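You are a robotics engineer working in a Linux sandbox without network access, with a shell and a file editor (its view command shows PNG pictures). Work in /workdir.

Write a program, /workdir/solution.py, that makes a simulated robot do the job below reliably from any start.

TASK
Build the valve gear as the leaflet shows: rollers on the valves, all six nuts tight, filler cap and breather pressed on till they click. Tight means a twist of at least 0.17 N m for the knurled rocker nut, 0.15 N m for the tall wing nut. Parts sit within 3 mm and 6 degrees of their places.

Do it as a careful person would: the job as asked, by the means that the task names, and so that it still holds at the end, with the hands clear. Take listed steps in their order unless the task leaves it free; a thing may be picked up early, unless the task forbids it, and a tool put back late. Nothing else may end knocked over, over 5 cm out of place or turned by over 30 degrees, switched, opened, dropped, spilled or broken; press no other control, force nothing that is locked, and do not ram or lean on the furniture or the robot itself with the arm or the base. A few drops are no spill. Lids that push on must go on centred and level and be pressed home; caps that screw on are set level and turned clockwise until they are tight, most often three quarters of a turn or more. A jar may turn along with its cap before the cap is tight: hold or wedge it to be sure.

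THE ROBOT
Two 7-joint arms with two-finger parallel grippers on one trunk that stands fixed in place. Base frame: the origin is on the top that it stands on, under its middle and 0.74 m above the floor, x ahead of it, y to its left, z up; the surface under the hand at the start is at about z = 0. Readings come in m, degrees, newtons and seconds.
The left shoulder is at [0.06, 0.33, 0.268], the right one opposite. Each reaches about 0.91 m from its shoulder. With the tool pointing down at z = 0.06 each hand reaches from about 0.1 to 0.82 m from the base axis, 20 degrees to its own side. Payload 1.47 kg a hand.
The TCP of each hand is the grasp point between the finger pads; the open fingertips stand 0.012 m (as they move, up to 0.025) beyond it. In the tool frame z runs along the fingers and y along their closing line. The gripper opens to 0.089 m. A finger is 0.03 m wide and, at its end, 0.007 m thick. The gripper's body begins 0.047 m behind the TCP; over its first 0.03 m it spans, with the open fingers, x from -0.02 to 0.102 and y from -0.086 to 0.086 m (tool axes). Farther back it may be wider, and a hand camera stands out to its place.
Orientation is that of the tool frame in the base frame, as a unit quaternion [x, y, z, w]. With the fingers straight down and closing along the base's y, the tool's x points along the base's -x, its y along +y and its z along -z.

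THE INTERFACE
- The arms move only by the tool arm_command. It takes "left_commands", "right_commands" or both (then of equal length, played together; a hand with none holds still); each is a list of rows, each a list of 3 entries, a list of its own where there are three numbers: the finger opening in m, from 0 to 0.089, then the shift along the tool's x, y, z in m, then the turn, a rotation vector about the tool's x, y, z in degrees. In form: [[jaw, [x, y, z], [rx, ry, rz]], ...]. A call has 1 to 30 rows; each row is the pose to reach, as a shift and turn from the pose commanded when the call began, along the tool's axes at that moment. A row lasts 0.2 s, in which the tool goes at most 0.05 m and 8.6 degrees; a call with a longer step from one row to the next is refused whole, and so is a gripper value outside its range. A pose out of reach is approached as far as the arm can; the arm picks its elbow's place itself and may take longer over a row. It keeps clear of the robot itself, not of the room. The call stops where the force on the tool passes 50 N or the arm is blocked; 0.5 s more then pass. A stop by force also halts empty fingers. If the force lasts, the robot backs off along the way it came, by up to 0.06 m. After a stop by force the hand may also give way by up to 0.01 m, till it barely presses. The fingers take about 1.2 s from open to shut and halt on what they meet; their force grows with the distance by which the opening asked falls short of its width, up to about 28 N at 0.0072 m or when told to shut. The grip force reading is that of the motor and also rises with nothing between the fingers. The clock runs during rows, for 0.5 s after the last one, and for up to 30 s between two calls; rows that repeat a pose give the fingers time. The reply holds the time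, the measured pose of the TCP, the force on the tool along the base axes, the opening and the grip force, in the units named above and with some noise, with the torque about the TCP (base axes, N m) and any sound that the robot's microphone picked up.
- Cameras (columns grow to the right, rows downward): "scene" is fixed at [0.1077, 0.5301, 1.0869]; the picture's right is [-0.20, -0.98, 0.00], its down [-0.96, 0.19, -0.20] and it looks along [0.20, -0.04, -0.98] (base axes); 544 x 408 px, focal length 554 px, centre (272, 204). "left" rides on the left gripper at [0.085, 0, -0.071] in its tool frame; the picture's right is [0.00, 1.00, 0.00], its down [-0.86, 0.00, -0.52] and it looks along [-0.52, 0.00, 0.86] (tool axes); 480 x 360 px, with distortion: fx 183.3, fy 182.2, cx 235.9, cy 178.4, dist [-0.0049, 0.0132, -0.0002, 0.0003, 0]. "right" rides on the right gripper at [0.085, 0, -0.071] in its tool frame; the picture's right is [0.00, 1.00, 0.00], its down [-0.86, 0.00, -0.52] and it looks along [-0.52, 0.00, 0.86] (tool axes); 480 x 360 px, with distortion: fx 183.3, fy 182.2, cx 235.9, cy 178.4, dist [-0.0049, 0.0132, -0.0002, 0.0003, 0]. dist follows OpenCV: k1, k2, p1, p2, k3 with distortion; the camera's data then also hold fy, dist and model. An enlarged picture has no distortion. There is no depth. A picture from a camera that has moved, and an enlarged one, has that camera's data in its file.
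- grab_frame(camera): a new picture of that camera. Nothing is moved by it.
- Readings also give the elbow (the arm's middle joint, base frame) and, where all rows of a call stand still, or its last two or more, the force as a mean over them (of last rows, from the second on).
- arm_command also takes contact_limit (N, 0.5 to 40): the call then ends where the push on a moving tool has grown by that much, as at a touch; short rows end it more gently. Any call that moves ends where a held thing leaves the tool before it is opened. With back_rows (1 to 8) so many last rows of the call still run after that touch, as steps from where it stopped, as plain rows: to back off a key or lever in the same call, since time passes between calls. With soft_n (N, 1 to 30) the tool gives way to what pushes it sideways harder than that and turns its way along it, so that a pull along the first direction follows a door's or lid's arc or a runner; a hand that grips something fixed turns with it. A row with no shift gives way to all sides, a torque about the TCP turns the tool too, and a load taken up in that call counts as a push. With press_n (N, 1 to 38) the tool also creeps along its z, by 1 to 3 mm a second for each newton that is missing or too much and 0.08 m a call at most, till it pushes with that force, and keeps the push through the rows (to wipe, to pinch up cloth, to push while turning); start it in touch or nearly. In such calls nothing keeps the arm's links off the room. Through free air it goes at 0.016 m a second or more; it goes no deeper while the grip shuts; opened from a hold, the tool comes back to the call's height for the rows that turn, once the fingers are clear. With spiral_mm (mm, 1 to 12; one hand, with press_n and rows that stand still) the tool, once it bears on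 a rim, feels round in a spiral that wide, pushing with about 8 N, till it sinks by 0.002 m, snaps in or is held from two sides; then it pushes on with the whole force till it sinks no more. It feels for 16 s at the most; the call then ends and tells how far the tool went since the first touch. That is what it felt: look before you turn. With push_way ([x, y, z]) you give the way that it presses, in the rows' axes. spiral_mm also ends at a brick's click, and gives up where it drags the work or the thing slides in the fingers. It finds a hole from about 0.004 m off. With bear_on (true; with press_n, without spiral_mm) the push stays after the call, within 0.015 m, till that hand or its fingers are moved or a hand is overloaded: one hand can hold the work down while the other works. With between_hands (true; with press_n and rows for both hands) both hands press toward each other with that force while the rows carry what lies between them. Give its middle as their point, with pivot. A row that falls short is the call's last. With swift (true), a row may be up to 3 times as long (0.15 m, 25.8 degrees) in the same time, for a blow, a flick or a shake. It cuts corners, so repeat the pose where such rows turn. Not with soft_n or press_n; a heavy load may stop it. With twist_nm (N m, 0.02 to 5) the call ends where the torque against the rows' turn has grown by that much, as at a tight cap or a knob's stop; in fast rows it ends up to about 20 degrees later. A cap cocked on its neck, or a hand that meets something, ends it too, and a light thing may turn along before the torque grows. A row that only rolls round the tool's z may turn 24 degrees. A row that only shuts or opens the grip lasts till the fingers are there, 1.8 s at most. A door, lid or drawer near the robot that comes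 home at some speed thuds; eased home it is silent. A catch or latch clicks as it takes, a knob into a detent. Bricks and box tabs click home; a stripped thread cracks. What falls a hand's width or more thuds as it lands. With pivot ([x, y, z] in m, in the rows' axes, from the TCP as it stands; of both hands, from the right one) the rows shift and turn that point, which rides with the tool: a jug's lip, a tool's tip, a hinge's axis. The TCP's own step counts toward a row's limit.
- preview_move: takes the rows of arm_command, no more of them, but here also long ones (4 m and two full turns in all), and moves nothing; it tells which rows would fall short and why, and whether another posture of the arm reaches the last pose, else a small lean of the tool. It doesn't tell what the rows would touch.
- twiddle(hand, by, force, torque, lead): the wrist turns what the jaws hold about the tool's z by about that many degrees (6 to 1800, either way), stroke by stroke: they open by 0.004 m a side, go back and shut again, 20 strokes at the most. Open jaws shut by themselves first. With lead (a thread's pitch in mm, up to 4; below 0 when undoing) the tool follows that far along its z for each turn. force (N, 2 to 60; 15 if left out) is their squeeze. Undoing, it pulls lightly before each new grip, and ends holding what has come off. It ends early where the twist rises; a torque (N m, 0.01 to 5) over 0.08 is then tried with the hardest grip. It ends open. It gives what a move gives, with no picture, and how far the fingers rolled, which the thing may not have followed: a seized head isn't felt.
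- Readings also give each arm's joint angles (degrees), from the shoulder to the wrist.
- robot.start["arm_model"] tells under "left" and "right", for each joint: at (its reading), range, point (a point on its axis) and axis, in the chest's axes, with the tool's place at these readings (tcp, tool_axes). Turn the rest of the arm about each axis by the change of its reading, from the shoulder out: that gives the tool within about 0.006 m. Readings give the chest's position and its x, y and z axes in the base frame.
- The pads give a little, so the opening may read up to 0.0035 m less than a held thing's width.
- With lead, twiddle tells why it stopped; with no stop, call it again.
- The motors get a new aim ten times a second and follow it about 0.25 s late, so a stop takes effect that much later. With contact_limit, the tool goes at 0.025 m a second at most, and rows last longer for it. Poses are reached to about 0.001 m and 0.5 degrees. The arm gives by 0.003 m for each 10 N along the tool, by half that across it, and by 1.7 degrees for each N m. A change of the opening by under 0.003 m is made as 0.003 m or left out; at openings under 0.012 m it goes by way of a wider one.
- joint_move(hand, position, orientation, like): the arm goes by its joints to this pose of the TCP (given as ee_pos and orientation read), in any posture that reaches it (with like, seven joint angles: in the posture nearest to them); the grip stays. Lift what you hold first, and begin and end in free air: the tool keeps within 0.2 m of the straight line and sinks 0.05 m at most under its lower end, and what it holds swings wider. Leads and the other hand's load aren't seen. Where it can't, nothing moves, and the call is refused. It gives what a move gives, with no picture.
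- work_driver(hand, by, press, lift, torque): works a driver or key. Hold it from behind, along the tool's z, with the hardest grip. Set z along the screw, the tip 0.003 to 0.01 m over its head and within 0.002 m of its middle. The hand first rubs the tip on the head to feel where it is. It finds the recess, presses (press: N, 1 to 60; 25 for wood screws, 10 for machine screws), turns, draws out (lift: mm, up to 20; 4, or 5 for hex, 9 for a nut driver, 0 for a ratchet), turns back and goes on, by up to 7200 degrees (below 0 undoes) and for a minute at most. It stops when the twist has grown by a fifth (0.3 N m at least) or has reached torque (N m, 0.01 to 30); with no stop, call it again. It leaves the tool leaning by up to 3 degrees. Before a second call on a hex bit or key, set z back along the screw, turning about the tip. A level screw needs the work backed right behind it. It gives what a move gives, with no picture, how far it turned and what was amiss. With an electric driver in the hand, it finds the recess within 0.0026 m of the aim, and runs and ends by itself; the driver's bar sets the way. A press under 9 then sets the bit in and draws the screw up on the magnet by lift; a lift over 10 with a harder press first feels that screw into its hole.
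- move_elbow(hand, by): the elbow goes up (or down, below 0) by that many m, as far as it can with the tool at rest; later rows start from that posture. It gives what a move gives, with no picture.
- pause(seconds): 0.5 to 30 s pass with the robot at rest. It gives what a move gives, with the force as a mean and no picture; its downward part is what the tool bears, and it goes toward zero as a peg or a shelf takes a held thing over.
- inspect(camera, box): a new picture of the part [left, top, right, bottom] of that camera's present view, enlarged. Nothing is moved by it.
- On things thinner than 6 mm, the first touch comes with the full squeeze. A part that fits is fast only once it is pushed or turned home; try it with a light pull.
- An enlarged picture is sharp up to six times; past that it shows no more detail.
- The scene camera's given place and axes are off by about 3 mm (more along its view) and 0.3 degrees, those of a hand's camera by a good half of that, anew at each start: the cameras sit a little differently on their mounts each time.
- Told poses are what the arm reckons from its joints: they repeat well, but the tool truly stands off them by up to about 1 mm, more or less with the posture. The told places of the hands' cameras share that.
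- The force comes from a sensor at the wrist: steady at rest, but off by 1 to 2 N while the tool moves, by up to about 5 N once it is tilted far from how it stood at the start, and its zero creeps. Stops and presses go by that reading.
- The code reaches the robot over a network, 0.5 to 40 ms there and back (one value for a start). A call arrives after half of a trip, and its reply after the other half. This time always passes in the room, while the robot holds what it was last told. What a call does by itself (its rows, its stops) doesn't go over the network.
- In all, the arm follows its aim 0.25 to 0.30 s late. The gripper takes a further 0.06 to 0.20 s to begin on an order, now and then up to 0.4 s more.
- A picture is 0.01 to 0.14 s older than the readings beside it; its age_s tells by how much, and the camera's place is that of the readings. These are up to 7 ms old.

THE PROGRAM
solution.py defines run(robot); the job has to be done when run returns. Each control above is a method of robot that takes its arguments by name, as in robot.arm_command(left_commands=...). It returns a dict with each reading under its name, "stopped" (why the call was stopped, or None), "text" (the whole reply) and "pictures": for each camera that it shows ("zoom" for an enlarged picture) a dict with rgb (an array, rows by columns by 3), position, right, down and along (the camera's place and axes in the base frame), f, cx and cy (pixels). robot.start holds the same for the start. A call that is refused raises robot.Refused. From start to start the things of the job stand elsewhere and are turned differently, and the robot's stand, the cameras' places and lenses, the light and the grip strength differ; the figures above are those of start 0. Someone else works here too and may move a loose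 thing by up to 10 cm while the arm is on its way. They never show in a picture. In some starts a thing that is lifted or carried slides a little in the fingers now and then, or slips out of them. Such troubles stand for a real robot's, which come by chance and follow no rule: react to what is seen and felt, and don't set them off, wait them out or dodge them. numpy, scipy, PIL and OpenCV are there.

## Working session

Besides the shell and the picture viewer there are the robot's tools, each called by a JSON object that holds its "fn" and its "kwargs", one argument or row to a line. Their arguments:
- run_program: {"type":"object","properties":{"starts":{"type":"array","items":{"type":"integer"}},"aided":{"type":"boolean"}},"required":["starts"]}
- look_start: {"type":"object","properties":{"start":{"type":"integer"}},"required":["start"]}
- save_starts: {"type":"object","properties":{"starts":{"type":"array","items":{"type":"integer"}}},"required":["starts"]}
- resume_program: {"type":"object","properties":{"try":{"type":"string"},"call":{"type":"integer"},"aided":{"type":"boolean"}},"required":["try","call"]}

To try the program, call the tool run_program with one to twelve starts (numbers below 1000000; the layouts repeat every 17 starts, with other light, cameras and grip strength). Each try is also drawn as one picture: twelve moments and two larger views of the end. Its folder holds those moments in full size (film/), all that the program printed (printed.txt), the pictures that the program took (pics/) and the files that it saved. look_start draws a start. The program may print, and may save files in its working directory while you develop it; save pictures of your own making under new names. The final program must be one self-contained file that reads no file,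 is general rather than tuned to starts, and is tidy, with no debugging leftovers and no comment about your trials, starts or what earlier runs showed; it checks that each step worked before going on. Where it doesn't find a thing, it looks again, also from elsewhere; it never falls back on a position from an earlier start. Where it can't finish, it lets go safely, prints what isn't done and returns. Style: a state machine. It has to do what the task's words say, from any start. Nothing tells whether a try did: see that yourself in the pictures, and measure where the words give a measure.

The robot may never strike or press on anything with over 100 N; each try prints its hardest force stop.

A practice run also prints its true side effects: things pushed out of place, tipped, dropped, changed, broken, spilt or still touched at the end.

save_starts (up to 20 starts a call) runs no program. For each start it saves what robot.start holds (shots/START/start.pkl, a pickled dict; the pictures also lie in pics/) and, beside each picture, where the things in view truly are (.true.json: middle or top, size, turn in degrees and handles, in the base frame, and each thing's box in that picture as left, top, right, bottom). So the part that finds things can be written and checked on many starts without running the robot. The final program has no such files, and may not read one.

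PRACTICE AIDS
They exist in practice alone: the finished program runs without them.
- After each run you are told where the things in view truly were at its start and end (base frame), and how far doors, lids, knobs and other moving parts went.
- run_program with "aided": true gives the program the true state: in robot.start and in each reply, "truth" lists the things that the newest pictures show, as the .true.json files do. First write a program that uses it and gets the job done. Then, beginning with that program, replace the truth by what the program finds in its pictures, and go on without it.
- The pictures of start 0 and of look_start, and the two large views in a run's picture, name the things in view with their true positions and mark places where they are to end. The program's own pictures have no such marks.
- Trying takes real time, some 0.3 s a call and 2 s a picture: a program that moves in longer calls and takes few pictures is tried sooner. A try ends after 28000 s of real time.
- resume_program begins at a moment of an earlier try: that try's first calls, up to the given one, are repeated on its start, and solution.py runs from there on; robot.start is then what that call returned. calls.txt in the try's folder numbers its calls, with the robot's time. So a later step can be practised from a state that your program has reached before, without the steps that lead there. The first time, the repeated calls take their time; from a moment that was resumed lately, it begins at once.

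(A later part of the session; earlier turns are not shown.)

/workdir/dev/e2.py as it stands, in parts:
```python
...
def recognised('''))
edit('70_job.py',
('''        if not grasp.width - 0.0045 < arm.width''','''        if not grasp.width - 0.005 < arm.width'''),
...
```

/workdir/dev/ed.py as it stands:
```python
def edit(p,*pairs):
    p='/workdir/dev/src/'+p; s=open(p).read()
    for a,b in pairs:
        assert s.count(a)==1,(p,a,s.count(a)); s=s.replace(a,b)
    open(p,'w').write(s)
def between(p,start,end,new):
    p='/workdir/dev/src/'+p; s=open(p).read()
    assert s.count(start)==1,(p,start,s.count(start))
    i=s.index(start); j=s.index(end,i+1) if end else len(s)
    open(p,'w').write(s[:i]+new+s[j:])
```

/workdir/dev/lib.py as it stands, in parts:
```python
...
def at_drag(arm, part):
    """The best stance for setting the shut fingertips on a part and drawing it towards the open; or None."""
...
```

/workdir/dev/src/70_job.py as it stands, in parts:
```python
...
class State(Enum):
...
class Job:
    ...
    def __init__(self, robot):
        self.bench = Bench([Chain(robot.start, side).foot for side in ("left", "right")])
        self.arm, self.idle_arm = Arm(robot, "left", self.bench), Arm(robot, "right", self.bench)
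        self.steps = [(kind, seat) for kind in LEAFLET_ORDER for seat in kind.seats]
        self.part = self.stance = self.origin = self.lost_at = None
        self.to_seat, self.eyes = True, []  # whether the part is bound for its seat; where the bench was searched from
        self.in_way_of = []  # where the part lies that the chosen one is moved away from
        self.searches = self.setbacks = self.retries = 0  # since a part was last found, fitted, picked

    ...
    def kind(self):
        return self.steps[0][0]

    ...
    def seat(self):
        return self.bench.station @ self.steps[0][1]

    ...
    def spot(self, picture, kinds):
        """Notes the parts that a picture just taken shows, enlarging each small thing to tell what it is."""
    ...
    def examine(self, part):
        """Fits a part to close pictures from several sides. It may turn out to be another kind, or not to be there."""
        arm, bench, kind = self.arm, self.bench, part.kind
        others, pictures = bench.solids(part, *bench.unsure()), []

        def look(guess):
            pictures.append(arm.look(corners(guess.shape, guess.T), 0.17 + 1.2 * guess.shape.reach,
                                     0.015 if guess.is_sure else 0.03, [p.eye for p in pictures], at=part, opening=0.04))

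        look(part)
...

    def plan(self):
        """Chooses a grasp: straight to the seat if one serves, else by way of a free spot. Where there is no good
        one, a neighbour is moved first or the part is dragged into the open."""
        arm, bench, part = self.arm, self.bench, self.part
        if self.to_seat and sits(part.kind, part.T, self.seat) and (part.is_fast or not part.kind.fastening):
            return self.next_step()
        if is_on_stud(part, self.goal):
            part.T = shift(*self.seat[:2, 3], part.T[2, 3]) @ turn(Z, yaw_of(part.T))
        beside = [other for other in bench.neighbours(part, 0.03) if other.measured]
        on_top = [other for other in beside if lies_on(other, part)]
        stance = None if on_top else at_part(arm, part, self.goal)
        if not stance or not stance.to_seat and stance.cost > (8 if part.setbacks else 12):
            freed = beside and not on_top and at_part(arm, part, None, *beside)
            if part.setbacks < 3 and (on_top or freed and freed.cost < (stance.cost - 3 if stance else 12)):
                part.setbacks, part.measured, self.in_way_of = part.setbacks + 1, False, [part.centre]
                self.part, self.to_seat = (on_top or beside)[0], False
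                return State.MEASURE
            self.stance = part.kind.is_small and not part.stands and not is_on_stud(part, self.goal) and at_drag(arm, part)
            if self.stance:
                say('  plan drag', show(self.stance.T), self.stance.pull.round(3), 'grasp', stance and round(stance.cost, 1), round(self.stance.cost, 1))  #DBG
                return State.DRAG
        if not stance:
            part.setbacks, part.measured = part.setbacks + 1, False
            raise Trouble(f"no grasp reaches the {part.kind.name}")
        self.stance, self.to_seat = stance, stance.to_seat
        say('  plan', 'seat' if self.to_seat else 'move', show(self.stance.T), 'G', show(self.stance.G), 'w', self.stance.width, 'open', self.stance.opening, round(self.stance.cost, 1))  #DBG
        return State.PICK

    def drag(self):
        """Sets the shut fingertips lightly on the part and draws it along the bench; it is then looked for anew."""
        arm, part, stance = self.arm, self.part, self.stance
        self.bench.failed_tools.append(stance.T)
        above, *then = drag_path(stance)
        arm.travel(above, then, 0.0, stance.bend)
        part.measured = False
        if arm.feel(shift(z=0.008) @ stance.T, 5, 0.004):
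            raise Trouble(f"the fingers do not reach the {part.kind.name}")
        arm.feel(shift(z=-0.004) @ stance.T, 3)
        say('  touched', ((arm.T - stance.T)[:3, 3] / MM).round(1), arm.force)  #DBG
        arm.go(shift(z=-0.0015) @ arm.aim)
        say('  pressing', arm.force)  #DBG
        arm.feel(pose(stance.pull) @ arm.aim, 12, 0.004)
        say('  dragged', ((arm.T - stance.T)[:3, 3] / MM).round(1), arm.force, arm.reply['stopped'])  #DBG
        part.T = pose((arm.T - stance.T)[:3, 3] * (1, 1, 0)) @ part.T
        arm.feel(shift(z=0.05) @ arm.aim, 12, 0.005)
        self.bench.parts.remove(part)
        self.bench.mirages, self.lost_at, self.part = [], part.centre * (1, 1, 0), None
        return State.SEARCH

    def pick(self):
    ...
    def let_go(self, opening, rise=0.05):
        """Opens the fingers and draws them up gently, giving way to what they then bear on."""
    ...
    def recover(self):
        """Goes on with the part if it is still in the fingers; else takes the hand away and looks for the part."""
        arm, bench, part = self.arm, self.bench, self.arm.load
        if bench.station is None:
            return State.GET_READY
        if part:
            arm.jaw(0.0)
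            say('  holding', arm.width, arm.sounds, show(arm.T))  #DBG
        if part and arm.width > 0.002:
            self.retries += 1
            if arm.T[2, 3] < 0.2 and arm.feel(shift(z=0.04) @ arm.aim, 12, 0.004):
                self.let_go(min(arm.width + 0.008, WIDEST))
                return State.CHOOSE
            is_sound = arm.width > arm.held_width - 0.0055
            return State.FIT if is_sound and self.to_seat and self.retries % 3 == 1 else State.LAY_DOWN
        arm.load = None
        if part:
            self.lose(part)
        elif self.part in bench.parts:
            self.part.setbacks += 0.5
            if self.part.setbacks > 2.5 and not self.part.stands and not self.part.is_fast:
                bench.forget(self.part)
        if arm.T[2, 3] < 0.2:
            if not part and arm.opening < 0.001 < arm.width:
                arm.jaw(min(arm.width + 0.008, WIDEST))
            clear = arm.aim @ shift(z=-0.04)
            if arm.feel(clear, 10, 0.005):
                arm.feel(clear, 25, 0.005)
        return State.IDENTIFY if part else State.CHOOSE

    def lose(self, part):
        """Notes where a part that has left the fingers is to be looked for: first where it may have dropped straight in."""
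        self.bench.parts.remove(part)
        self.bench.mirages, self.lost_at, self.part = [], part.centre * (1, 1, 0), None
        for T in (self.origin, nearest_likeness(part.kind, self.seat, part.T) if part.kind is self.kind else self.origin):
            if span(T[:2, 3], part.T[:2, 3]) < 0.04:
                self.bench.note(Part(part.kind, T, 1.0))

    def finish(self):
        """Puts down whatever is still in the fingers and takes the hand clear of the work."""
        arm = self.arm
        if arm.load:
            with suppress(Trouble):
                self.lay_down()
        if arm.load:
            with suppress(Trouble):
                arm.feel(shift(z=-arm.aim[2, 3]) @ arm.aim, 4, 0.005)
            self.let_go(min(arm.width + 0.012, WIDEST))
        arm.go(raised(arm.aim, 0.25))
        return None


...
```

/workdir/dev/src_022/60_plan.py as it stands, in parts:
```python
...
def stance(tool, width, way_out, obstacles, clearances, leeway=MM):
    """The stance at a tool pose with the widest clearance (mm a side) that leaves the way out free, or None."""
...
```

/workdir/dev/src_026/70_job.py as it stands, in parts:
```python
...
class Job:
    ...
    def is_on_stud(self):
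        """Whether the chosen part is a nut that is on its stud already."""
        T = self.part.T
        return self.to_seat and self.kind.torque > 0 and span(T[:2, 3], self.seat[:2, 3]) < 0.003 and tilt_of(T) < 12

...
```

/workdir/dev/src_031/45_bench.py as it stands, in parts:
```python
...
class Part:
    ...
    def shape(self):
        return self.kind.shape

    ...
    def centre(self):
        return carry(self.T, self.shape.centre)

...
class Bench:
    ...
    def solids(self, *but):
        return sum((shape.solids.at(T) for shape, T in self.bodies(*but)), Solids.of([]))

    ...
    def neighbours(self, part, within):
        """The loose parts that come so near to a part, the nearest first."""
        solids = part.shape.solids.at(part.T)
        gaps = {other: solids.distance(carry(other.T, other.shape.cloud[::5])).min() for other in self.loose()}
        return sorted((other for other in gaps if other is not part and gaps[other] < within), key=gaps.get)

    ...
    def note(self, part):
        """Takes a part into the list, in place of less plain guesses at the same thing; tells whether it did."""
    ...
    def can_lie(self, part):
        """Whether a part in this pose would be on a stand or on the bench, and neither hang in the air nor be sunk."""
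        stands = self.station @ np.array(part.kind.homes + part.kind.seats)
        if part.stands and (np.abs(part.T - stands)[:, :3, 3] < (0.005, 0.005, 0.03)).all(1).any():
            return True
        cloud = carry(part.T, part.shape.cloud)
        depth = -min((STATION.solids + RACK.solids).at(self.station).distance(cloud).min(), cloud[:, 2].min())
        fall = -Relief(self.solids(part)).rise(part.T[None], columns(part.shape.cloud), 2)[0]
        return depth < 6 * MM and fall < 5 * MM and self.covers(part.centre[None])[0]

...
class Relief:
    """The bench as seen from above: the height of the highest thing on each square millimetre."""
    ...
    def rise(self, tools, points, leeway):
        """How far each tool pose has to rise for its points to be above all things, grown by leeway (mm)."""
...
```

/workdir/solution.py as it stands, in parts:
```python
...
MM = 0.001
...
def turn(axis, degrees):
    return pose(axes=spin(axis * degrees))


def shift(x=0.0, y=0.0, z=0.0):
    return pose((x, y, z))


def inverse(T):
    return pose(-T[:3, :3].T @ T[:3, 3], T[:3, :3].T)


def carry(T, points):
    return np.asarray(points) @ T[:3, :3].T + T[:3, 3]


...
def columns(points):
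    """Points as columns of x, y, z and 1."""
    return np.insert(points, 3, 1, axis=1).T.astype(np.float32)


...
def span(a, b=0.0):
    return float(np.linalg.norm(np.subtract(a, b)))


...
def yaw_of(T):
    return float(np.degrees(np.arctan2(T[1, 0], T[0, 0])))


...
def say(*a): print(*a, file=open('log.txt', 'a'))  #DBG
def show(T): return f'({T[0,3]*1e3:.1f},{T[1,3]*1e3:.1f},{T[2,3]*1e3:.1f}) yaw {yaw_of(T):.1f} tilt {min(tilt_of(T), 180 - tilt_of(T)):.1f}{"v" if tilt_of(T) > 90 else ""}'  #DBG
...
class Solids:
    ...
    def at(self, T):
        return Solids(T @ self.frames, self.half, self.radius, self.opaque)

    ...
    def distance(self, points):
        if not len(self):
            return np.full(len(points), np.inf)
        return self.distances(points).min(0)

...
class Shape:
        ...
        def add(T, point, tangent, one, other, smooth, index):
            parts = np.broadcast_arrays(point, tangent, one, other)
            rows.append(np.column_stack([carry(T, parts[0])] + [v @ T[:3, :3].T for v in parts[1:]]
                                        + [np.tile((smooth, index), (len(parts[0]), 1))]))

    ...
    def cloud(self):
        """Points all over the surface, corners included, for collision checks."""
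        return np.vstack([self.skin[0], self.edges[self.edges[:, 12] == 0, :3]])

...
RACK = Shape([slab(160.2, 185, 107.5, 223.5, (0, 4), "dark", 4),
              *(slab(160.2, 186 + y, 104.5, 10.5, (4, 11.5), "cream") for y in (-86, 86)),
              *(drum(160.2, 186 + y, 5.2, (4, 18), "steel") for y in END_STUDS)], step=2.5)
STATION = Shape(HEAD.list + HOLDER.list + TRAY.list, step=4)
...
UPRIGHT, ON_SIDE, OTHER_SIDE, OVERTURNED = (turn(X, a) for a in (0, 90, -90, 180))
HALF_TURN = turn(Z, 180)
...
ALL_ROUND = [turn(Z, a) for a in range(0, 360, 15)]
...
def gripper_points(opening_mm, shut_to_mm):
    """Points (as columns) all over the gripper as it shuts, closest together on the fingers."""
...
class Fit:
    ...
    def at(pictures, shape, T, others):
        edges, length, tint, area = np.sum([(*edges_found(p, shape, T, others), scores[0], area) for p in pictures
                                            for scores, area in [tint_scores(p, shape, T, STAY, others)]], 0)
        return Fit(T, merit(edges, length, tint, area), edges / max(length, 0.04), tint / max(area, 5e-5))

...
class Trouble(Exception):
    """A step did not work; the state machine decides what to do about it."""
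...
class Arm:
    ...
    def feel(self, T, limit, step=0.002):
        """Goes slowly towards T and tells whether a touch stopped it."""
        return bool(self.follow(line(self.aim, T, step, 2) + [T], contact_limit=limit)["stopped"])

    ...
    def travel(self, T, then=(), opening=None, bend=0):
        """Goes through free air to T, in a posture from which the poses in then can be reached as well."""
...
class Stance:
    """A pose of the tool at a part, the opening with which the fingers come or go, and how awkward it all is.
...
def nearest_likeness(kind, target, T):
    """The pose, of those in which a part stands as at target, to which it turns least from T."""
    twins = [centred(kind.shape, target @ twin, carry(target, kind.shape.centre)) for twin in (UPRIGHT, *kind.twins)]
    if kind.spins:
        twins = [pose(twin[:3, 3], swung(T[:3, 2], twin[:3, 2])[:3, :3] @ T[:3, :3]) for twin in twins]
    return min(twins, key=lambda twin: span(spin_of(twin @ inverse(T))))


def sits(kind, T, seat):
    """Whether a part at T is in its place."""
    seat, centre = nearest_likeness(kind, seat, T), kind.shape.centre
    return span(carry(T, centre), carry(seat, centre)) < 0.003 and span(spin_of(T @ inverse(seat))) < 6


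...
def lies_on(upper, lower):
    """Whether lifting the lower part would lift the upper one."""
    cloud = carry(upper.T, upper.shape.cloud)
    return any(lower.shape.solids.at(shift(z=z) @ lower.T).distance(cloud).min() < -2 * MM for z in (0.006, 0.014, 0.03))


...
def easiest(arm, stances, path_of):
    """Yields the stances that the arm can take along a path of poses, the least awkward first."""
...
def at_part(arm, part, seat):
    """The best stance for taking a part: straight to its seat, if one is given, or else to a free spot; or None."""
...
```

```bash
cd /workdir; cat > /tmp/e.py <<'EOF'
from ed import *
between('70_job.py','    def plan(self):','    def drag(self):','''    def plan(self):
        """Chooses a grasp: straight to the seat if one serves, else by way of a free spot. Where there is no good
        one, a neighbour is moved first or the part is dragged into the open."""
        arm, bench, part = self.arm, self.bench, self.part
        if self.to_seat and sits(part.kind, part.T, self.seat) and (part.is_fast or not part.kind.fastening):
            return self.next_step()
        if is_on_stud(part, self.goal):
            part.T = shift(*self.seat[:2, 3], part.T[2, 3]) @ turn(Z, yaw_of(part.T))
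        around = [other for other in bench.neighbours(part, 0.1) if not other.stands and part.setbacks < 3]
        beside = [other for other in bench.neighbours(part, 0.03) if other in around]
        for other in beside:
            if lies_on(other, part):
                return self.move_first(other)
        grasp = at_part(arm, part, self.goal)
        if not grasp or grasp.doubt + part.setbacks > 4.5:
            freed = beside and at_part(arm, part, None, *beside)
            if freed and freed.doubt < (grasp.doubt - 2 if grasp else 4.5):
                return self.move_first(beside[0])
            self.stance = part.kind.is_small and not part.stands and not is_on_stud(part, self.goal) and at_drag(arm, part)
            if self.stance:
                say('  plan drag', show(self.stance.T), self.stance.pull.round(3), 'grasp', grasp and round(grasp.doubt, 1), round(self.stance.cost, 1))  #DBG
                return State.DRAG
        if grasp:
            self.stance, self.to_seat = grasp, grasp.to_seat
            say('  plan', 'seat' if self.to_seat else 'move', show(self.stance.T), 'G', show(self.stance.G), 'w', self.stance.width, 'open', self.stance.opening, round(self.stance.doubt, 1), round(self.stance.cost, 1))  #DBG
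            return State.PICK
        if around:
            return self.move_first(around[0])
        part.setbacks, part.measured = part.setbacks + 1, False
        raise Trouble(f"no grasp reaches the {part.kind.name}")

    def move_first(self, other):
        """Turns to a part that is in the way of the chosen one."""
        self.part.setbacks, self.part.measured = self.part.setbacks + 1, False
        self.in_way_of.append(self.part.centre)
        self.part, self.to_seat = other, False
        return State.MEASURE

''')
edit('70_job.py',
('''        self.in_way_of = []  # where the part lies that the chosen one is moved away from''','''        self.in_way_of = []  # where the parts lie that the chosen one is moved away from'''),
('''        self.bench.parts.remove(part)
        self.bench.mirages, self.lost_at, self.part = [], part.centre * (1, 1, 0), None
        return State.SEARCH
''','''        self.lose(part)
        return State.SEARCH
'''),
('''        if part:
            self.lose(part)
''','''        if part:
            seats = [nearest_likeness(part.kind, self.seat, part.T)] if part.kind is self.kind else []
            self.lose(part, self.origin, *seats)
'''))
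between('70_job.py','    def lose(self, part):','    def finish(self):','''    def lose(self, part, *catches):
        """Notes where a part that has left the fingers is to be looked for: first where it may have dropped straight in."""
        self.bench.parts.remove(part)
        self.bench.mirages, self.lost_at, self.part = [], part.centre * (1, 1, 0), None
        for T in catches:
            if span(T[:2, 3], part.T[:2, 3]) < 0.04:
                self.bench.note(Part(part.kind, T, 1.0))

''')
edit('45_bench.py',
('''        cloud = carry(part.T, part.shape.cloud)
        depth = -min((STATION.solids + RACK.solids).at(self.station).distance(cloud).min(), cloud[:, 2].min())
''','''        cloud, fixed = carry(part.T, part.shape.cloud), (STATION.solids + RACK.solids).at(self.station)
        depth = -min(fixed.distance(cloud).min(), cloud[:, 2].min())
        if part.kind.homes and fixed.distance(part.centre[None])[0] < MM:
            return False
'''))
EOF
cd dev; PYTHONPATH=. python3 /tmp/e.py; cd ..; cat > dev/t6.py <<'EOF'
class PlantJob(Job):
    """Lets parts go in awkward places, and stops early."""
    def __init__(self, robot):
        super().__init__(robot)
        self.rng = np.random.default_rng(int(abs(np.asarray(robot.start["pictures"]["left"]["rgb"]).astype(int).sum())))
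        self.done, self.force = set(), False

    def fit(self):
        arm, n, u = self.arm, len(self.steps), self.rng.uniform
        where = {19: shift(u(0.02, 0.035), -0.13, 0.003) @ turn(Y, -14),
                 18: shift(0.070, u(-0.06, 0.06), 0.003) @ turn(X, 14),
                 16: shift(-0.066, u(-0.03, 0.06), 0.008),
                 14: shift(-0.077, u(-0.03, 0.06), 0.002) @ turn(Z, 90),
                 10: shift(0.076, u(-0.03, 0.06), 0.002)}.get(n)
        if where is not None and n not in self.done and self.part.kind is self.kind:
            self.done.add(n)
            part, G = self.part, inverse(arm.hold)
            relief = Relief(self.bench.solids(part))
            turns = ALL_ROUND if part.kind.is_round else [UPRIGHT, HALF_TURN]
            tools = np.array([self.bench.station @ where @ t @ G for t in turns])
            points = np.hstack([gripper_points(round(arm.held_width / MM) + 8, round(arm.held_width / MM)), columns(carry(arm.hold, part.shape.cloud[::3]))])
            rises = np.maximum(0, relief.rise(tools, points, 1) + MM)
            s = next(easiest(arm, [Stance(shift(z=r) @ T, 0, r / 0.005) for T, r in zip(tools, rises) if r < 0.035], lambda s: [shift(z=0.1) @ s.T, s.T]), None)
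            if s:
                arm.travel(shift(z=0.1) @ s.T, [s.T])
                arm.feel(s.T, 4, 0.005)
                say('PLANT', n, part.kind.name, show(inverse(self.bench.station) @ part.T))
                self.let_go(arm.held_width + 0.008, 0.1)
                self.lose(part)
                self.force = n < 17
                return State.SEARCH
        return super().fit()

    def plan(self):
        if self.force and self.part.kind is self.kind and span(self.part.centre[:2], self.bench.station[:2, 3]) < 0.11:
            self.force, self.stance = False, at_drag(self.arm, self.part)
            if self.stance:
                say('  forced drag', show(self.stance.T), self.stance.pull.round(3))
                return State.DRAG
        return super().plan()

    def drag(self):
        say('  from', (self.part.centre / MM).round())
        return super().drag()

    def next_step(self):
        state = super().next_step()
        if len(self.steps) == 13:
            del self.steps[:0]
        return state if len(self.steps) > 9 else State.FINISH

    def finish(self):
        super().finish()
        if len(self.steps) > 10 and self.bench.station is not None:
            say('SKIPPED', self.kind.name)
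            self.steps.pop(0)
            self.part, self.setbacks, self.searches, self.skips = None, 0, 0, getattr(self, 'skips', 0) + 1
            return State.CHOOSE if self.skips < 2 else None


PATIENCE = 14


def run(robot):
    PlantJob(robot).run()
EOF
python3 dev/build.py; python3 dev/lint.py; ./py /tmp/a.py 031_start107 031_start101 2>&1 | cut -c1-700; python3 dev/build.py dev/t6.py; tail -5 solution.py
```

```text
unused globals ['restore']
unused methods ['persistent_id', 'reducer_override', 'persistent_load', 'get_ready', 'search', 'identify', 'choose', 'measure', 'plan', 'drag', 'pick', 'fit', 'fasten', 'leave', 'slip_out', 'twiddle', 'strokes', 'press', 'check', 'recover', 'finish']
long lines []
  swing (159.2,9.7,84.8) yaw -89.8 tilt 32.3v [ 33.  18.  46. 126. -18.  75.   1.] -> (327.2,273.4,152.0) yaw -120.1 tilt 56.3v [ -53.   -5.   33.  136.   35.   97. -152.] 1
  swing (420.5,178.8,130.5) yaw -1.2 tilt 12.7v [-49.  -9.  76. 136.  -2.  52.  27.] -> (460.9,207.8,72.3) yaw 177.6 tilt 0.2v [-72. -47.  74. 127.  46.  75. 158.] 1
  swing (116.9,120.6,144.2) yaw 178.4 tilt 5.9v [107. -57. -27. 170. -31.  68. -78.] -> (91.6,125.5,74.2) yaw 55.8 tilt 11.2v [  39.  -29.   19.  148. -157.  -58.  -80.] 2
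  swing (91.6,125.5,84.2) yaw 55.8 tilt 11.2v [  42.  -14.   18.  159. -152.  -33.  -88.] -> (293.5,132.5,176.4) yaw -0.1 tilt 11.3v [  40.    7.   -6.  116. -172.  -66. -150.] 1
  swing (235.4,177.2,142.8) yaw 139.5 tilt 11.7v [  80.  -50.  -29.  167.  -36.   68. -143.] -> (206.3,205.3,77.7) yaw 73.9 tilt 20.8v [ 93. -31. -14. 154. 148. -62. -10.] 3
  swing (70.5,532.8,86.4) yaw -48.6 tilt 27.9v [ -42.  -93.  -83.  164.  -57.   88. -103.] -> (147.7,486.4,76.3) yaw 171.8 tilt 0.2v [ -79.  -26.   13.  146. -173.  -60.  -80.] 2
  swing (147.7,486.3,86.3) yaw 171.8 tilt 0.2v [-121.  -20.   48.  158. -156.  -39. -102.] -> (289.8,132.5,194.9) yaw -150.1 tilt 0.0v [ -73.  -71.   66.  132. -120.  -94.   -0.] 1
  swing (320.7,357.4,118.1) yaw 177.7 tilt 13.1v [  26.  -36.  -25.  165.  -35.   54. -154.] -> (275.4,384.0,79.8) yaw 166.7 tilt 0.4v [ -70.  -25.   42.  140. -161.  -61.  -54.] 2
  swing (159.1,461.3,89.5) yaw -94.0 tilt 27.8v [-100.    8.   18.  148. -162.  -50.   -6.] -> (180.6,377.4,76.4) yaw -17.8 tilt 0.2v [ -65.  -45.   20.  145. -166.  -79.  108.] 1
031_start107 hrod +0.0+0.1; hrod +0.0+0.0; hrod +0.0+0.0; hrod +0.0+0.1; move; hrod +0.1+0.1; uide +0.1+0.1; uide +0.8+0.3; cker -0.6-1.3; move; cker -0.7-0.7; cker -1.3-0.9; cker +0.0+0.3;  nut -2.2-1.3;  nut -1.3-0.9;  nut -2.8-1.0
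  swing (454.7,210.9,78.3) yaw 159.1 tilt 0.2v [ -63.   23.   79.  138.  -35.   42. -159.] -> (314.7,152.9,143.3) yaw -179.9 tilt 0.0v [  35.  -30.   -0.  150.   -0.   61. -145.] 1
  swing (393.1,139.7,112.2) yaw 10.0 tilt 23.6v [ 29.  -2.  11. 141. -30.  50.  75.] -> (459.4,193.0,69.5) yaw 150.0 tilt 0.2v [  53.   28.  -48.   95. -158.  -68.  -30.] 3
  swing (459.4,193.0,79.5) yaw 150.0 tilt 0.2v [  48.   36.  -42.  104. -151.  -52.  -37.] -> (314.5,232.9,144.5) yaw -179.9 tilt 0.0v [ -51.  -17.   61.  130. -163.  -60.   -0.] 1
  swing (205.5,444.4,123.3) yaw -132.4 tilt 21.8v [ -23.  -36.   -1.  166.  -14.   69. -151.] -> (127.3,433.6,74.9) yaw 104.4 tilt 33.8v [-82. -37.  -2. 154.  10.  95.  19.] 1
  swing (127.3,433.6,84.9) yaw 104.4 tilt 33.8v [-80. -30.  -0. 171.  14.  71.  16.] -> (279.2,132.8,177.6) yaw -179.9 tilt 33.7v [ 89. -56. -25. 167. -59.  68. -83.] 1
  swing (223.5,117.5,136.8) yaw 89.9 tilt 12.9v [ 48. -26.  -3. 157.  10.  58. 129.] -> (183.4,169.1,76.7) yaw 132.0 tilt 11.2v [ 14. -53.  31. 156.  21.  85. 159.] 1
  swing (183.4,169.1,86.7) yaw 132.0 tilt 11.2v [ 14. -41.  43. 168.  31.  61. 159.] -> (275.3,212.8,179.5) yaw -179.9 tilt 11.3v [  25.  -36.   -1.  152.    4.   74. -157.] 1
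  swing (217.8,225.0,130.4) yaw 53.2 tilt 24.3v [ 31. -44. -21. 169.   7.  66.  66.] -> (177.9,252.2,76.4) yaw -63.0 tilt 0.2v [ -12.  -43.   21.  144. -165.  -78.  118.] 2
  swing (428.8,275.3,120.8) yaw -100.3 tilt 10.7v [-16. -16.  27. 155.  10.  30. -98.] -> (432.6,220.0,74.8) yaw 54.9 tilt 36.6v [ 25. -14.   9. 142. -41.  59. 113.] 1
  swing (289.7,251.5,175.4) yaw -98.8 tilt 0.8v [ 35. -48. -16. 163. -12.  64. -69.] -> (406.9,377.3,80.2) yaw 90.1 tilt 0.5v [ -8. -21.   0. 143.  -0.  59.  83.] 1
  swing (406.8,377.3,90.2) yaw 90.1 tilt 0.5v [ -8.  -9.   0. 152.  -0.  37.  83.] -> (332.5,193.0,159.9) yaw -89.9 tilt 0.0v [ 27. -31.   0. 150.  -0.  61. -63.] 1
  swing (253.9,-84.3,168.7) yaw 179.6 tilt 0.1v [  52.    2.   13.  125.   -1.   53. -115.] -> (289.8,96.8,219.2) yaw -29.9 tilt 0.0v [ 31. -28.  13. 144.   7.  64.   9.] 1
  swing (254.0,26.1,168.2) yaw 180.0 tilt 0.1v [  54.  -17.    3.  144.    1.   52. -123.] -> (289.4,288.8,219.3) yaw -14.9 tilt 0.0v [ 10. -51.   0. 158.  -0.  73.  -5.] 1
  swing (172.2,67.8,137.2) yaw 51.9 tilt 11.1v [ 13. -69.  60. 164.  60.  67.  77.] -> (216.8,83.7,85.9) yaw -157.5 tilt 0.1v [  58.  -35.    0.  153.   -0.   62. -100.] 1
031_start101 hrod +0.1+0.2; hrod +0.0+0.0; hrod +0.0+0.0; hrod +0.0+0.1; uide +0.3+0.0; move; uide -0.6-1.5; cker +1.6+0.9; cker +0.7+0.4; cker +0.8+0.0; cker +0.4+0.0; cker +0.2+0.0;  nut +0.0+0.1;  nut -1.3-2.2; move; move; move;  nut +0.0+0.1;  nut +0.0+0.2; move;  nut +0.1+0.2;  nut +0.0+0.2; sket +0.0+0.0; over +0.0+0.0;  nut +0.0+0.0;  nut +0.0+0.1; ther +0.0+0.0;  cap +0.0+0.0
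PATIENCE = 14


def run(robot):
    PlantJob(robot).run()
```

{"fn": "run_program", "kwargs": {
  "starts": [85,87,89,91,94,97,100,106],
  "aided": true
}}

```text
start 85: the program ran to its end; ended at 2781 s after 1257 calls; force stops 0; side effects: none; picture: runs/032_start85/film.png
truly, at the start (base frame, m): pushrod middle [0.326, 0.331, 0.039], turned -90.0 degrees; rocker arm middle [0.148, 0.518, 0.01], turned 73.0 degrees; pushrod middle [0.326, 0.291, 0.039], turned -90.0 degrees; rocker arm middle [0.169, 0.434, 0.01], turned 106.0 degrees; pushrod middle [0.326, 0.251, 0.039], turned -90.0 degrees; rocker arm middle [0.347, 0.757, 0.018], turned -178.0 degrees; pushrod middle [0.326, 0.211, 0.039], turned -90.0 degrees; rocker arm middle [0.16, 0.661, 0.01], turned -102.0 degrees; pushrod guide middle [0.419, 0.496, 0.005], turned -39.0 degrees; pushrod guide middle [0.485, 0.508, 0.005], turned -98.0 degrees; cork gasket middle [0.45, 0.678, 0.014], turned -90.0 degrees; clear rocker cover middle [0.449, 0.33, 0.043], turned 81.0 degrees; knurled rocker nut middle [0.165, 0.588, 0.008], turned -62.0 degrees; knurled rocker nut middle [0.124, 0.716, 0.008], turned -72.0 degrees; knurled rocker nut middle [0.276, 0.734, 0.012], turned -64.0 degrees; knurled rocker nut middle [0.273, 0.68, 0.012], turned 73.0 degrees
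truly, at the end (base frame, m): rocker arm middle [0.29, 0.553, 0.088], turned -91.0 degrees; pushrod middle [0.315, 0.473, 0.049], turned 149.0 degrees; rocker arm middle [0.29, 0.433, 0.088], turned -90.0 degrees; rocker arm middle [0.291, 0.513, 0.088], turned -90.0 degrees; pushrod middle [0.315, 0.432, 0.049], turned 53.0 degrees; rocker arm middle [0.29, 0.473, 0.088], turned -90.0 degrees; pushrod guide middle [0.315, 0.453, 0.055], turned -90.0 degrees; pushrod guide middle [0.316, 0.533, 0.055], turned 90.0 degrees; cork gasket middle [0.45, 0.678, 0.014], turned -90.0 degrees; clear rocker cover middle [0.45, 0.33, 0.043], turned 80.0 degrees; knurled rocker nut middle [0.366, 0.542, 0.008], turned 106.0 degrees; knurled rocker nut middle [0.29, 0.433, 0.101], turned 27.0 degrees; knurled rocker nut middle [0.276, 0.734, 0.012], turned -64.0 degrees; knurled rocker nut middle [0.273, 0.68, 0.012], turned 73.0 degrees; tall wing nut middle [0.254, 0.326, 0.062], turned -90.0 degrees; tall wing nut middle [0.254, 0.216, 0.062], turned -90.0 degrees
Not done: knurled nut (3), gasket (1), cover (1), wing nut (2), breather (1), filler cap (1)

start 87: the program ran to its end; ended at 1524 s after 746 calls; force stops 0; side effects: none; picture: runs/032_start87/film.png
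truly, at the start (base frame, m): pushrod middle [0.276, -0.119, 0.039], turned -90.0 degrees; rocker arm middle [0.277, 0.358, 0.01], turned -94.0 degrees; pushrod middle [0.276, -0.159, 0.039], turned -90.0 degrees; rocker arm middle [0.17, 0.225, 0.013], turned -75.0 degrees; pushrod middle [0.276, -0.199, 0.039], turned -90.0 degrees; rocker arm middle [0.129, -0.033, 0.01], turned -75.0 degrees; pushrod middle [0.276, -0.239, 0.039], turned -90.0 degrees; rocker arm middle [0.098, 0.131, 0.01], turned -65.0 degrees; pushrod guide middle [0.364, 0.035, 0.005], turned 7.0 degrees; pushrod guide middle [0.475, -0.232, 0.005], turned 86.0 degrees; cork gasket middle [0.4, 0.228, 0.014], turned -90.0 degrees; clear rocker cover middle [0.352, -0.117, 0.043], turned 94.0 degrees; knurled rocker nut middle [0.385, 0.079, 0.008], turned -38.0 degrees; knurled rocker nut middle [0.175, 0.277, 0.012], turned 60.0 degrees; knurled rocker nut middle [0.017, 0.099, 0.008], turned 54.0 degrees; knurled rocker nut middle [0.167, 0.335, 0.008], turned -95.0 degrees
truly, at the end (base frame, m): pushrod middle [0.1, -0.137, 0.004], turned 0.0 degrees; rocker arm middle [0.277, 0.358, 0.01], turned -94.0 degrees; pushrod middle [0.265, 0.023, 0.049], turned -150.0 degrees; rocker arm middle [0.17, 0.225, 0.013], turned -75.0 degrees; pushrod middle [0.231, -0.086, 0.004], turned -84.0 degrees; rocker arm middle [0.129, -0.033, 0.01], turned -75.0 degrees; pushrod middle [0.265, -0.018, 0.049], turned 30.0 degrees; rocker arm middle [0.098, 0.131, 0.01], turned -65.0 degrees; pushrod guide middle [0.374, 0.034, 0.005], turned 8.0 degrees; pushrod guide middle [0.475, -0.232, 0.005], turned 86.0 degrees; cork gasket middle [0.4, 0.228, 0.014], turned -90.0 degrees; clear rocker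 cover middle [0.391, -0.118, 0.043], turned 90.0 degrees; knurled rocker nut middle [0.385, 0.079, 0.008], turned -38.0 degrees; knurled rocker nut middle [0.175, 0.277, 0.012], turned 60.0 degrees; knurled rocker nut middle [0.017, 0.099, 0.008], turned 54.0 degrees; knurled rocker nut middle [0.167, 0.335, 0.008], turned -95.0 degrees
Not done: pushrod guide (2), rocker (4), knurled nut (4), gasket (1), cover (1), wing nut (2), breather (1), filler cap (1)

start 89: the program ran to its end; ended at 2063 s after 978 calls; force stops 0; side effects: none; picture: runs/032_start89/film.png
truly, at the start (base frame, m): pushrod middle [0.276, 0.281, 0.039], turned -90.0 degrees; rocker arm middle [0.113, 0.696, 0.01], turned 74.0 degrees; pushrod middle [0.276, 0.241, 0.039], turned -90.0 degrees; rocker arm middle [0.191, 0.761, 0.01], turned 86.0 degrees; pushrod middle [0.276, 0.201, 0.039], turned -90.0 degrees; rocker arm middle [0.411, 0.418, 0.011], turned -110.0 degrees; pushrod middle [0.276, 0.161, 0.039], turned -90.0 degrees; rocker arm middle [0.068, 0.502, 0.01], turned 109.0 degrees; pushrod guide middle [0.359, 0.441, 0.005], turned -116.0 degrees; pushrod guide middle [0.437, 0.421, 0.005], turned -117.0 degrees; cork gasket middle [0.392, 0.575, 0.01], turned 79.0 degrees; clear rocker cover middle [0.412, 0.253, 0.043], turned -90.0 degrees; knurled rocker nut middle [0.329, 0.725, 0.011], turned 90.0 degrees; knurled rocker nut middle [0.125, 0.401, 0.008], turned -98.0 degrees; knurled rocker nut middle [0.302, 0.442, 0.008], turned 173.0 degrees; knurled rocker nut middle [0.048, 0.591, 0.008], turned 157.0 degrees
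truly, at the end (base frame, m): rocker arm middle [0.24, 0.463, 0.088], turned -90.0 degrees; pushrod middle [0.265, 0.423, 0.049], turned -2.0 degrees; rocker arm middle [0.24, 0.422, 0.088], turned -90.0 degrees; pushrod middle [0.265, 0.502, 0.049], turned -90.0 degrees; rocker arm middle [0.241, 0.503, 0.088], turned -90.0 degrees; pushrod middle [0.265, 0.382, 0.049], turned -130.0 degrees; rocker arm middle [0.241, 0.382, 0.088], turned -90.0 degrees; pushrod guide middle [0.266, 0.483, 0.055], turned -90.0 degrees; pushrod guide middle [0.266, 0.403, 0.055], turned 90.0 degrees; cork gasket middle [0.392, 0.576, 0.01], turned 79.0 degrees; clear rocker cover middle [0.412, 0.253, 0.043], turned -90.0 degrees; knurled rocker nut middle [0.329, 0.725, 0.011], turned 90.0 degrees; knurled rocker nut middle [0.125, 0.401, 0.008], turned -98.0 degrees; knurled rocker nut middle [0.24, 0.383, 0.101], turned -105.0 degrees; knurled rocker nut middle [0.399, 0.416, 0.012], turned -166.0 degrees; tall wing nut middle [0.204, 0.276, 0.062], turned -90.0 degrees
Not done: knurled nut (3), gasket (1), cover (1), wing nut (2), breather (1), filler cap (1)

start 91: the program ran to its end; ended at 2637 s after 1259 calls; force stops 0; side effects: none; picture: runs/032_start91/film.png
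truly, at the start (base frame, m): pushrod middle [0.326, 0.231, 0.039], turned -90.0 degrees; rocker arm middle [0.35, 0.696, 0.013], turned -179.0 degrees; pushrod middle [0.326, 0.191, 0.039], turned -90.0 degrees; rocker arm middle [0.155, 0.692, 0.01], turned -39.0 degrees; pushrod middle [0.326, 0.151, 0.039], turned -90.0 degrees; rocker arm middle [0.134, 0.527, 0.01], turned -136.0 degrees; pushrod middle [0.326, 0.111, 0.039], turned -90.0 degrees; rocker arm middle [0.265, 0.531, 0.012], turned 79.0 degrees; pushrod guide middle [0.187, 0.305, 0.005], turned 141.0 degrees; pushrod guide middle [0.49, 0.419, 0.005], turned 56.0 degrees; cork gasket middle [0.45, 0.578, 0.014], turned -90.0 degrees; clear rocker cover middle [0.426, 0.177, 0.043], turned -76.0 degrees; knurled rocker nut middle [0.333, 0.523, 0.008], turned -83.0 degrees; knurled rocker nut middle [0.141, 0.629, 0.008], turned -49.0 degrees; knurled rocker nut middle [0.267, 0.586, 0.012], turned -87.0 degrees; knurled rocker nut middle [0.365, 0.478, 0.008], turned 90.0 degrees
truly, at the end (base frame, m): rocker arm middle [0.291, 0.333, 0.088], turned -90.0 degrees; pushrod middle [0.315, 0.372, 0.049], turned 49.0 degrees; rocker arm middle [0.291, 0.372, 0.088], turned -90.0 degrees; pushrod middle [0.302, 0.258, 0.004], turned 79.0 degrees; rocker arm middle [0.291, 0.453, 0.088], turned -90.0 degrees; pushrod middle [0.315, 0.332, 0.049], turned -19.0 degrees; rocker arm middle [0.29, 0.412, 0.088], turned -90.0 degrees; pushrod guide middle [0.316, 0.352, 0.055], turned -90.0 degrees; pushrod guide middle [0.316, 0.432, 0.055], turned -90.0 degrees; cork gasket middle [0.119, 0.143, 0.002], turned -120.0 degrees; clear rocker cover middle [0.44, 0.182, 0.043], turned -90.0 degrees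; knurled rocker nut middle [0.367, 0.379, 0.008], turned -150.0 degrees; knurled rocker nut middle [0.29, 0.333, 0.101], turned -105.0 degrees; knurled rocker nut middle [0.267, 0.586, 0.012], turned -87.0 degrees; knurled rocker nut middle [0.365, 0.478, 0.008], turned 90.0 degrees; tall wing nut middle [0.254, 0.226, 0.062], turned -90.0 degrees
Not done: knurled nut (3), gasket (1), cover (1), wing nut (2), breather (1), filler cap (1)

start 94: the program ran to its end; ended at 2384 s after 1117 calls; force stops 0; side effects: none; picture: runs/032_start94/film.png
truly, at the start (base frame, m): pushrod middle [0.276, 0.381, 0.039], turned -90.0 degrees; rocker arm middle [0.053, 0.762, 0.01], turned -14.0 degrees; pushrod middle [0.276, 0.341, 0.039], turned -90.0 degrees; rocker arm middle [0.229, 0.805, 0.015], turned 101.0 degrees; pushrod middle [0.276, 0.301, 0.039], turned -90.0 degrees; rocker arm middle [0.326, 0.491, 0.01], turned -18.0 degrees; pushrod middle [0.276, 0.261, 0.039], turned -90.0 degrees; rocker arm middle [0.16, 0.558, 0.01], turned -79.0 degrees; pushrod guide middle [0.325, 0.619, 0.005], turned 107.0 degrees; pushrod guide middle [0.402, 0.518, 0.005], turned 26.0 degrees; cork gasket middle [0.4, 0.728, 0.014], turned -90.0 degrees; clear rocker cover middle [0.383, 0.328, 0.043], turned -81.0 degrees; knurled rocker nut middle [0.041, 0.59, 0.008], turned -139.0 degrees; knurled rocker nut middle [0.093, 0.567, 0.008], turned 57.0 degrees; knurled rocker nut middle [0.269, 0.668, 0.01], turned 170.0 degrees; knurled rocker nut middle [0.148, 0.865, 0.008], turned 79.0 degrees
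truly, at the end (base frame, m): pushrod middle [0.096, 0.667, 0.02], turned -99.0 degrees; rocker arm middle [0.053, 0.762, 0.01], turned -14.0 degrees; pushrod middle [0.265, 0.523, 0.049], turned 49.0 degrees; rocker arm middle [0.229, 0.805, 0.015], turned 101.0 degrees; pushrod middle [0.37, 0.562, 0.004], turned -90.0 degrees; rocker arm middle [0.1, 0.664, 0.01], turned 29.0 degrees; pushrod middle [0.265, 0.483, 0.049], turned -49.0 degrees; rocker arm middle [0.16, 0.558, 0.01], turned -79.0 degrees; pushrod guide middle [0.325, 0.619, 0.005], turned 107.0 degrees; pushrod guide middle [0.402, 0.518, 0.005], turned 26.0 degrees; cork gasket middle [0.039, 0.655, 0.015], turned 31.0 degrees; clear rocker cover middle [0.39, 0.323, 0.043], turned -90.0 degrees; knurled rocker nut middle [0.041, 0.59, 0.008], turned -139.0 degrees; knurled rocker nut middle [0.093, 0.567, 0.008], turned 57.0 degrees; knurled rocker nut middle [0.269, 0.668, 0.01], turned 170.0 degrees; knurled rocker nut middle [0.148, 0.865, 0.008], turned 79.0 degrees
Not done: pushrod guide (2), rocker (4), knurled nut (4), gasket (1), cover (1), wing nut (2), breather (1), filler cap (1)

start 97: the program ran to its end; ended at 2382 s after 1128 calls; force stops 0; side effects: none; picture: runs/032_start97/film.png
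truly, at the start (base frame, m): pushrod middle [0.326, -0.069, 0.039], turned -90.0 degrees; rocker arm middle [0.137, 0.404, 0.01], turned 125.0 degrees; pushrod middle [0.326, -0.109, 0.039], turned -90.0 degrees; pushrod middle [0.326, -0.149, 0.039], turned -90.0 degrees; rocker arm middle [0.395, 0.076, 0.01], turned 84.0 degrees; pushrod middle [0.326, -0.189, 0.039], turned -90.0 degrees; rocker arm middle [0.167, 0.03, 0.01], turned -170.0 degrees; pushrod guide middle [0.41, 0.132, 0.005], turned -139.0 degrees; pushrod guide middle [0.35, 0.219, 0.005], turned 178.0 degrees; cork gasket middle [0.45, 0.278, 0.014], turned -90.0 degrees; clear rocker cover middle [0.432, -0.112, 0.043], turned -103.0 degrees; knurled rocker nut middle [0.233, 0.25, 0.012], turned -146.0 degrees; knurled rocker nut middle [0.392, 0.436, 0.008], turned -180.0 degrees; knurled rocker nut middle [0.276, 0.321, 0.012], turned -43.0 degrees; knurled rocker nut middle [0.157, 0.132, 0.008], turned -108.0 degrees; tall wing nut middle [0.254, -0.074, 0.062], turned -90.0 degrees
truly, at the end (base frame, m): pushrod middle [0.315, 0.112, 0.049], turned -159.0 degrees; rocker arm middle [0.291, 0.153, 0.088], turned -90.0 degrees; pushrod middle [0.315, 0.073, 0.049], turned -153.0 degrees; rocker arm middle [0.291, 0.072, 0.088], turned -90.0 degrees; pushrod middle [0.315, 0.152, 0.049], turned -157.0 degrees; rocker arm middle [0.29, 0.112, 0.088], turned -90.0 degrees; pushrod middle [0.315, 0.033, 0.049], turned -133.0 degrees; rocker arm middle [0.29, 0.032, 0.088], turned -90.0 degrees; pushrod guide middle [0.316, 0.133, 0.055], turned 90.0 degrees; pushrod guide middle [0.316, 0.053, 0.055], turned 90.0 degrees; cork gasket middle [0.45, 0.278, 0.014], turned -90.0 degrees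; clear rocker cover middle [0.432, -0.112, 0.043], turned -103.0 degrees; knurled rocker nut middle [0.29, 0.033, 0.101], turned -167.0 degrees; knurled rocker nut middle [0.392, 0.436, 0.008], turned -180.0 degrees; knurled rocker nut middle [0.367, 0.076, 0.008], turned 120.0 degrees; knurled rocker nut middle [0.157, 0.132, 0.008], turned -108.0 degrees
Not done: knurled nut (3), gasket (1), cover (1), wing nut (2), breather (1), filler cap (1)

start 100: the program ran to its end; ended at 2047 s after 956 calls; force stops 0; side effects: none; picture: runs/032_start100/film.png
truly, at the start (base frame, m): pushrod middle [0.326, 0.33, 0.039], turned -90.0 degrees; rocker arm middle [0.277, 0.749, 0.015], turned -124.0 degrees; pushrod middle [0.326, 0.29, 0.039], turned -90.0 degrees; rocker arm middle [0.136, 0.668, 0.01], turned -16.0 degrees; pushrod middle [0.326, 0.25, 0.039], turned -90.0 degrees; rocker arm middle [0.051, 0.749, 0.01], turned -149.0 degrees; pushrod middle [0.326, 0.21, 0.039], turned -90.0 degrees; rocker arm middle [0.349, 0.811, 0.01], turned -153.0 degrees; pushrod guide middle [0.188, 0.388, 0.005], turned 120.0 degrees; pushrod guide middle [0.48, 0.504, 0.005], turned -70.0 degrees; cork gasket middle [0.45, 0.677, 0.014], turned -90.0 degrees; clear rocker cover middle [0.45, 0.317, 0.043], turned -90.0 degrees; knurled rocker nut middle [0.169, 0.529, 0.008], turned -140.0 degrees; knurled rocker nut middle [0.024, 0.616, 0.008], turned -53.0 degrees; knurled rocker nut middle [0.39, 0.491, 0.008], turned 26.0 degrees; knurled rocker nut middle [0.373, 0.697, 0.008], turned -13.0 degrees
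truly, at the end (base frame, m): pushrod middle [0.315, 0.512, 0.049], turned -150.0 degrees; rocker arm middle [0.291, 0.552, 0.088], turned -90.0 degrees; pushrod middle [0.315, 0.472, 0.049], turned -38.0 degrees; rocker arm middle [0.291, 0.433, 0.088], turned -90.0 degrees; rocker arm middle [0.291, 0.473, 0.088], turned -90.0 degrees; pushrod middle [0.315, 0.433, 0.049], turned 54.0 degrees; rocker arm middle [0.29, 0.512, 0.088], turned -90.0 degrees; pushrod guide middle [0.316, 0.453, 0.055], turned 90.0 degrees; pushrod guide middle [0.316, 0.533, 0.055], turned 90.0 degrees; cork gasket middle [0.45, 0.677, 0.014], turned -90.0 degrees; clear rocker cover middle [0.442, 0.272, 0.043], turned -90.0 degrees; knurled rocker nut middle [0.366, 0.547, 0.008], turned 149.0 degrees; knurled rocker nut middle [0.024, 0.616, 0.008], turned -53.0 degrees; knurled rocker nut middle [0.29, 0.433, 0.101], turned 16.0 degrees; knurled rocker nut middle [0.373, 0.697, 0.008], turned -13.0 degrees; tall wing nut middle [0.254, 0.325, 0.062], turned -90.0 degrees
Not done: knurled nut (3), gasket (1), cover (1), wing nut (2), breather (1), filler cap (1)

start 106: the program ran to its end; ended at 1911 s after 915 calls; force stops 0; side effects: none; picture: runs/032_start106/film.png
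truly, at the start (base frame, m): pushrod middle [0.276, 0.281, 0.039], turned -90.0 degrees; rocker arm middle [0.113, 0.696, 0.01], turned 74.0 degrees; pushrod middle [0.276, 0.241, 0.039], turned -90.0 degrees; rocker arm middle [0.191, 0.761, 0.01], turned 86.0 degrees; pushrod middle [0.276, 0.201, 0.039], turned -90.0 degrees; rocker arm middle [0.411, 0.418, 0.011], turned -110.0 degrees; pushrod middle [0.276, 0.161, 0.039], turned -90.0 degrees; rocker arm middle [0.068, 0.502, 0.01], turned 109.0 degrees; pushrod guide middle [0.359, 0.441, 0.005], turned -116.0 degrees; pushrod guide middle [0.437, 0.421, 0.005], turned -117.0 degrees; cork gasket middle [0.392, 0.575, 0.01], turned 79.0 degrees; clear rocker cover middle [0.412, 0.253, 0.043], turned -90.0 degrees; knurled rocker nut middle [0.329, 0.725, 0.011], turned 90.0 degrees; knurled rocker nut middle [0.125, 0.401, 0.008], turned -98.0 degrees; knurled rocker nut middle [0.302, 0.442, 0.008], turned 173.0 degrees; knurled rocker nut middle [0.048, 0.591, 0.008], turned 157.0 degrees
truly, at the end (base frame, m): rocker arm middle [0.241, 0.383, 0.088], turned -90.0 degrees; pushrod middle [0.265, 0.423, 0.049], turned -67.0 degrees; rocker arm middle [0.24, 0.423, 0.088], turned -90.0 degrees; pushrod middle [0.264, 0.503, 0.049], turned -78.0 degrees; rocker arm middle [0.24, 0.503, 0.088], turned -90.0 degrees; pushrod middle [0.265, 0.383, 0.049], turned -92.0 degrees; rocker arm middle [0.24, 0.463, 0.088], turned -90.0 degrees; pushrod guide middle [0.265, 0.482, 0.055], turned 90.0 degrees; pushrod guide middle [0.266, 0.403, 0.055], turned 90.0 degrees; cork gasket middle [0.392, 0.575, 0.01], turned 79.0 degrees; clear rocker cover middle [0.412, 0.253, 0.043], turned -90.0 degrees;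 knurled rocker nut middle [0.329, 0.725, 0.011], turned 90.0 degrees; knurled rocker nut middle [0.128, 0.501, 0.008], turned -102.0 degrees; knurled rocker nut middle [0.24, 0.383, 0.101], turned 103.0 degrees; knurled rocker nut middle [0.085, 0.525, 0.008], turned 103.0 degrees; tall wing nut middle [0.204, 0.276, 0.062], turned -90.0 degrees
Not done: knurled nut (3), gasket (1), cover (1), wing nut (2), breather (1), filler cap (1)
```

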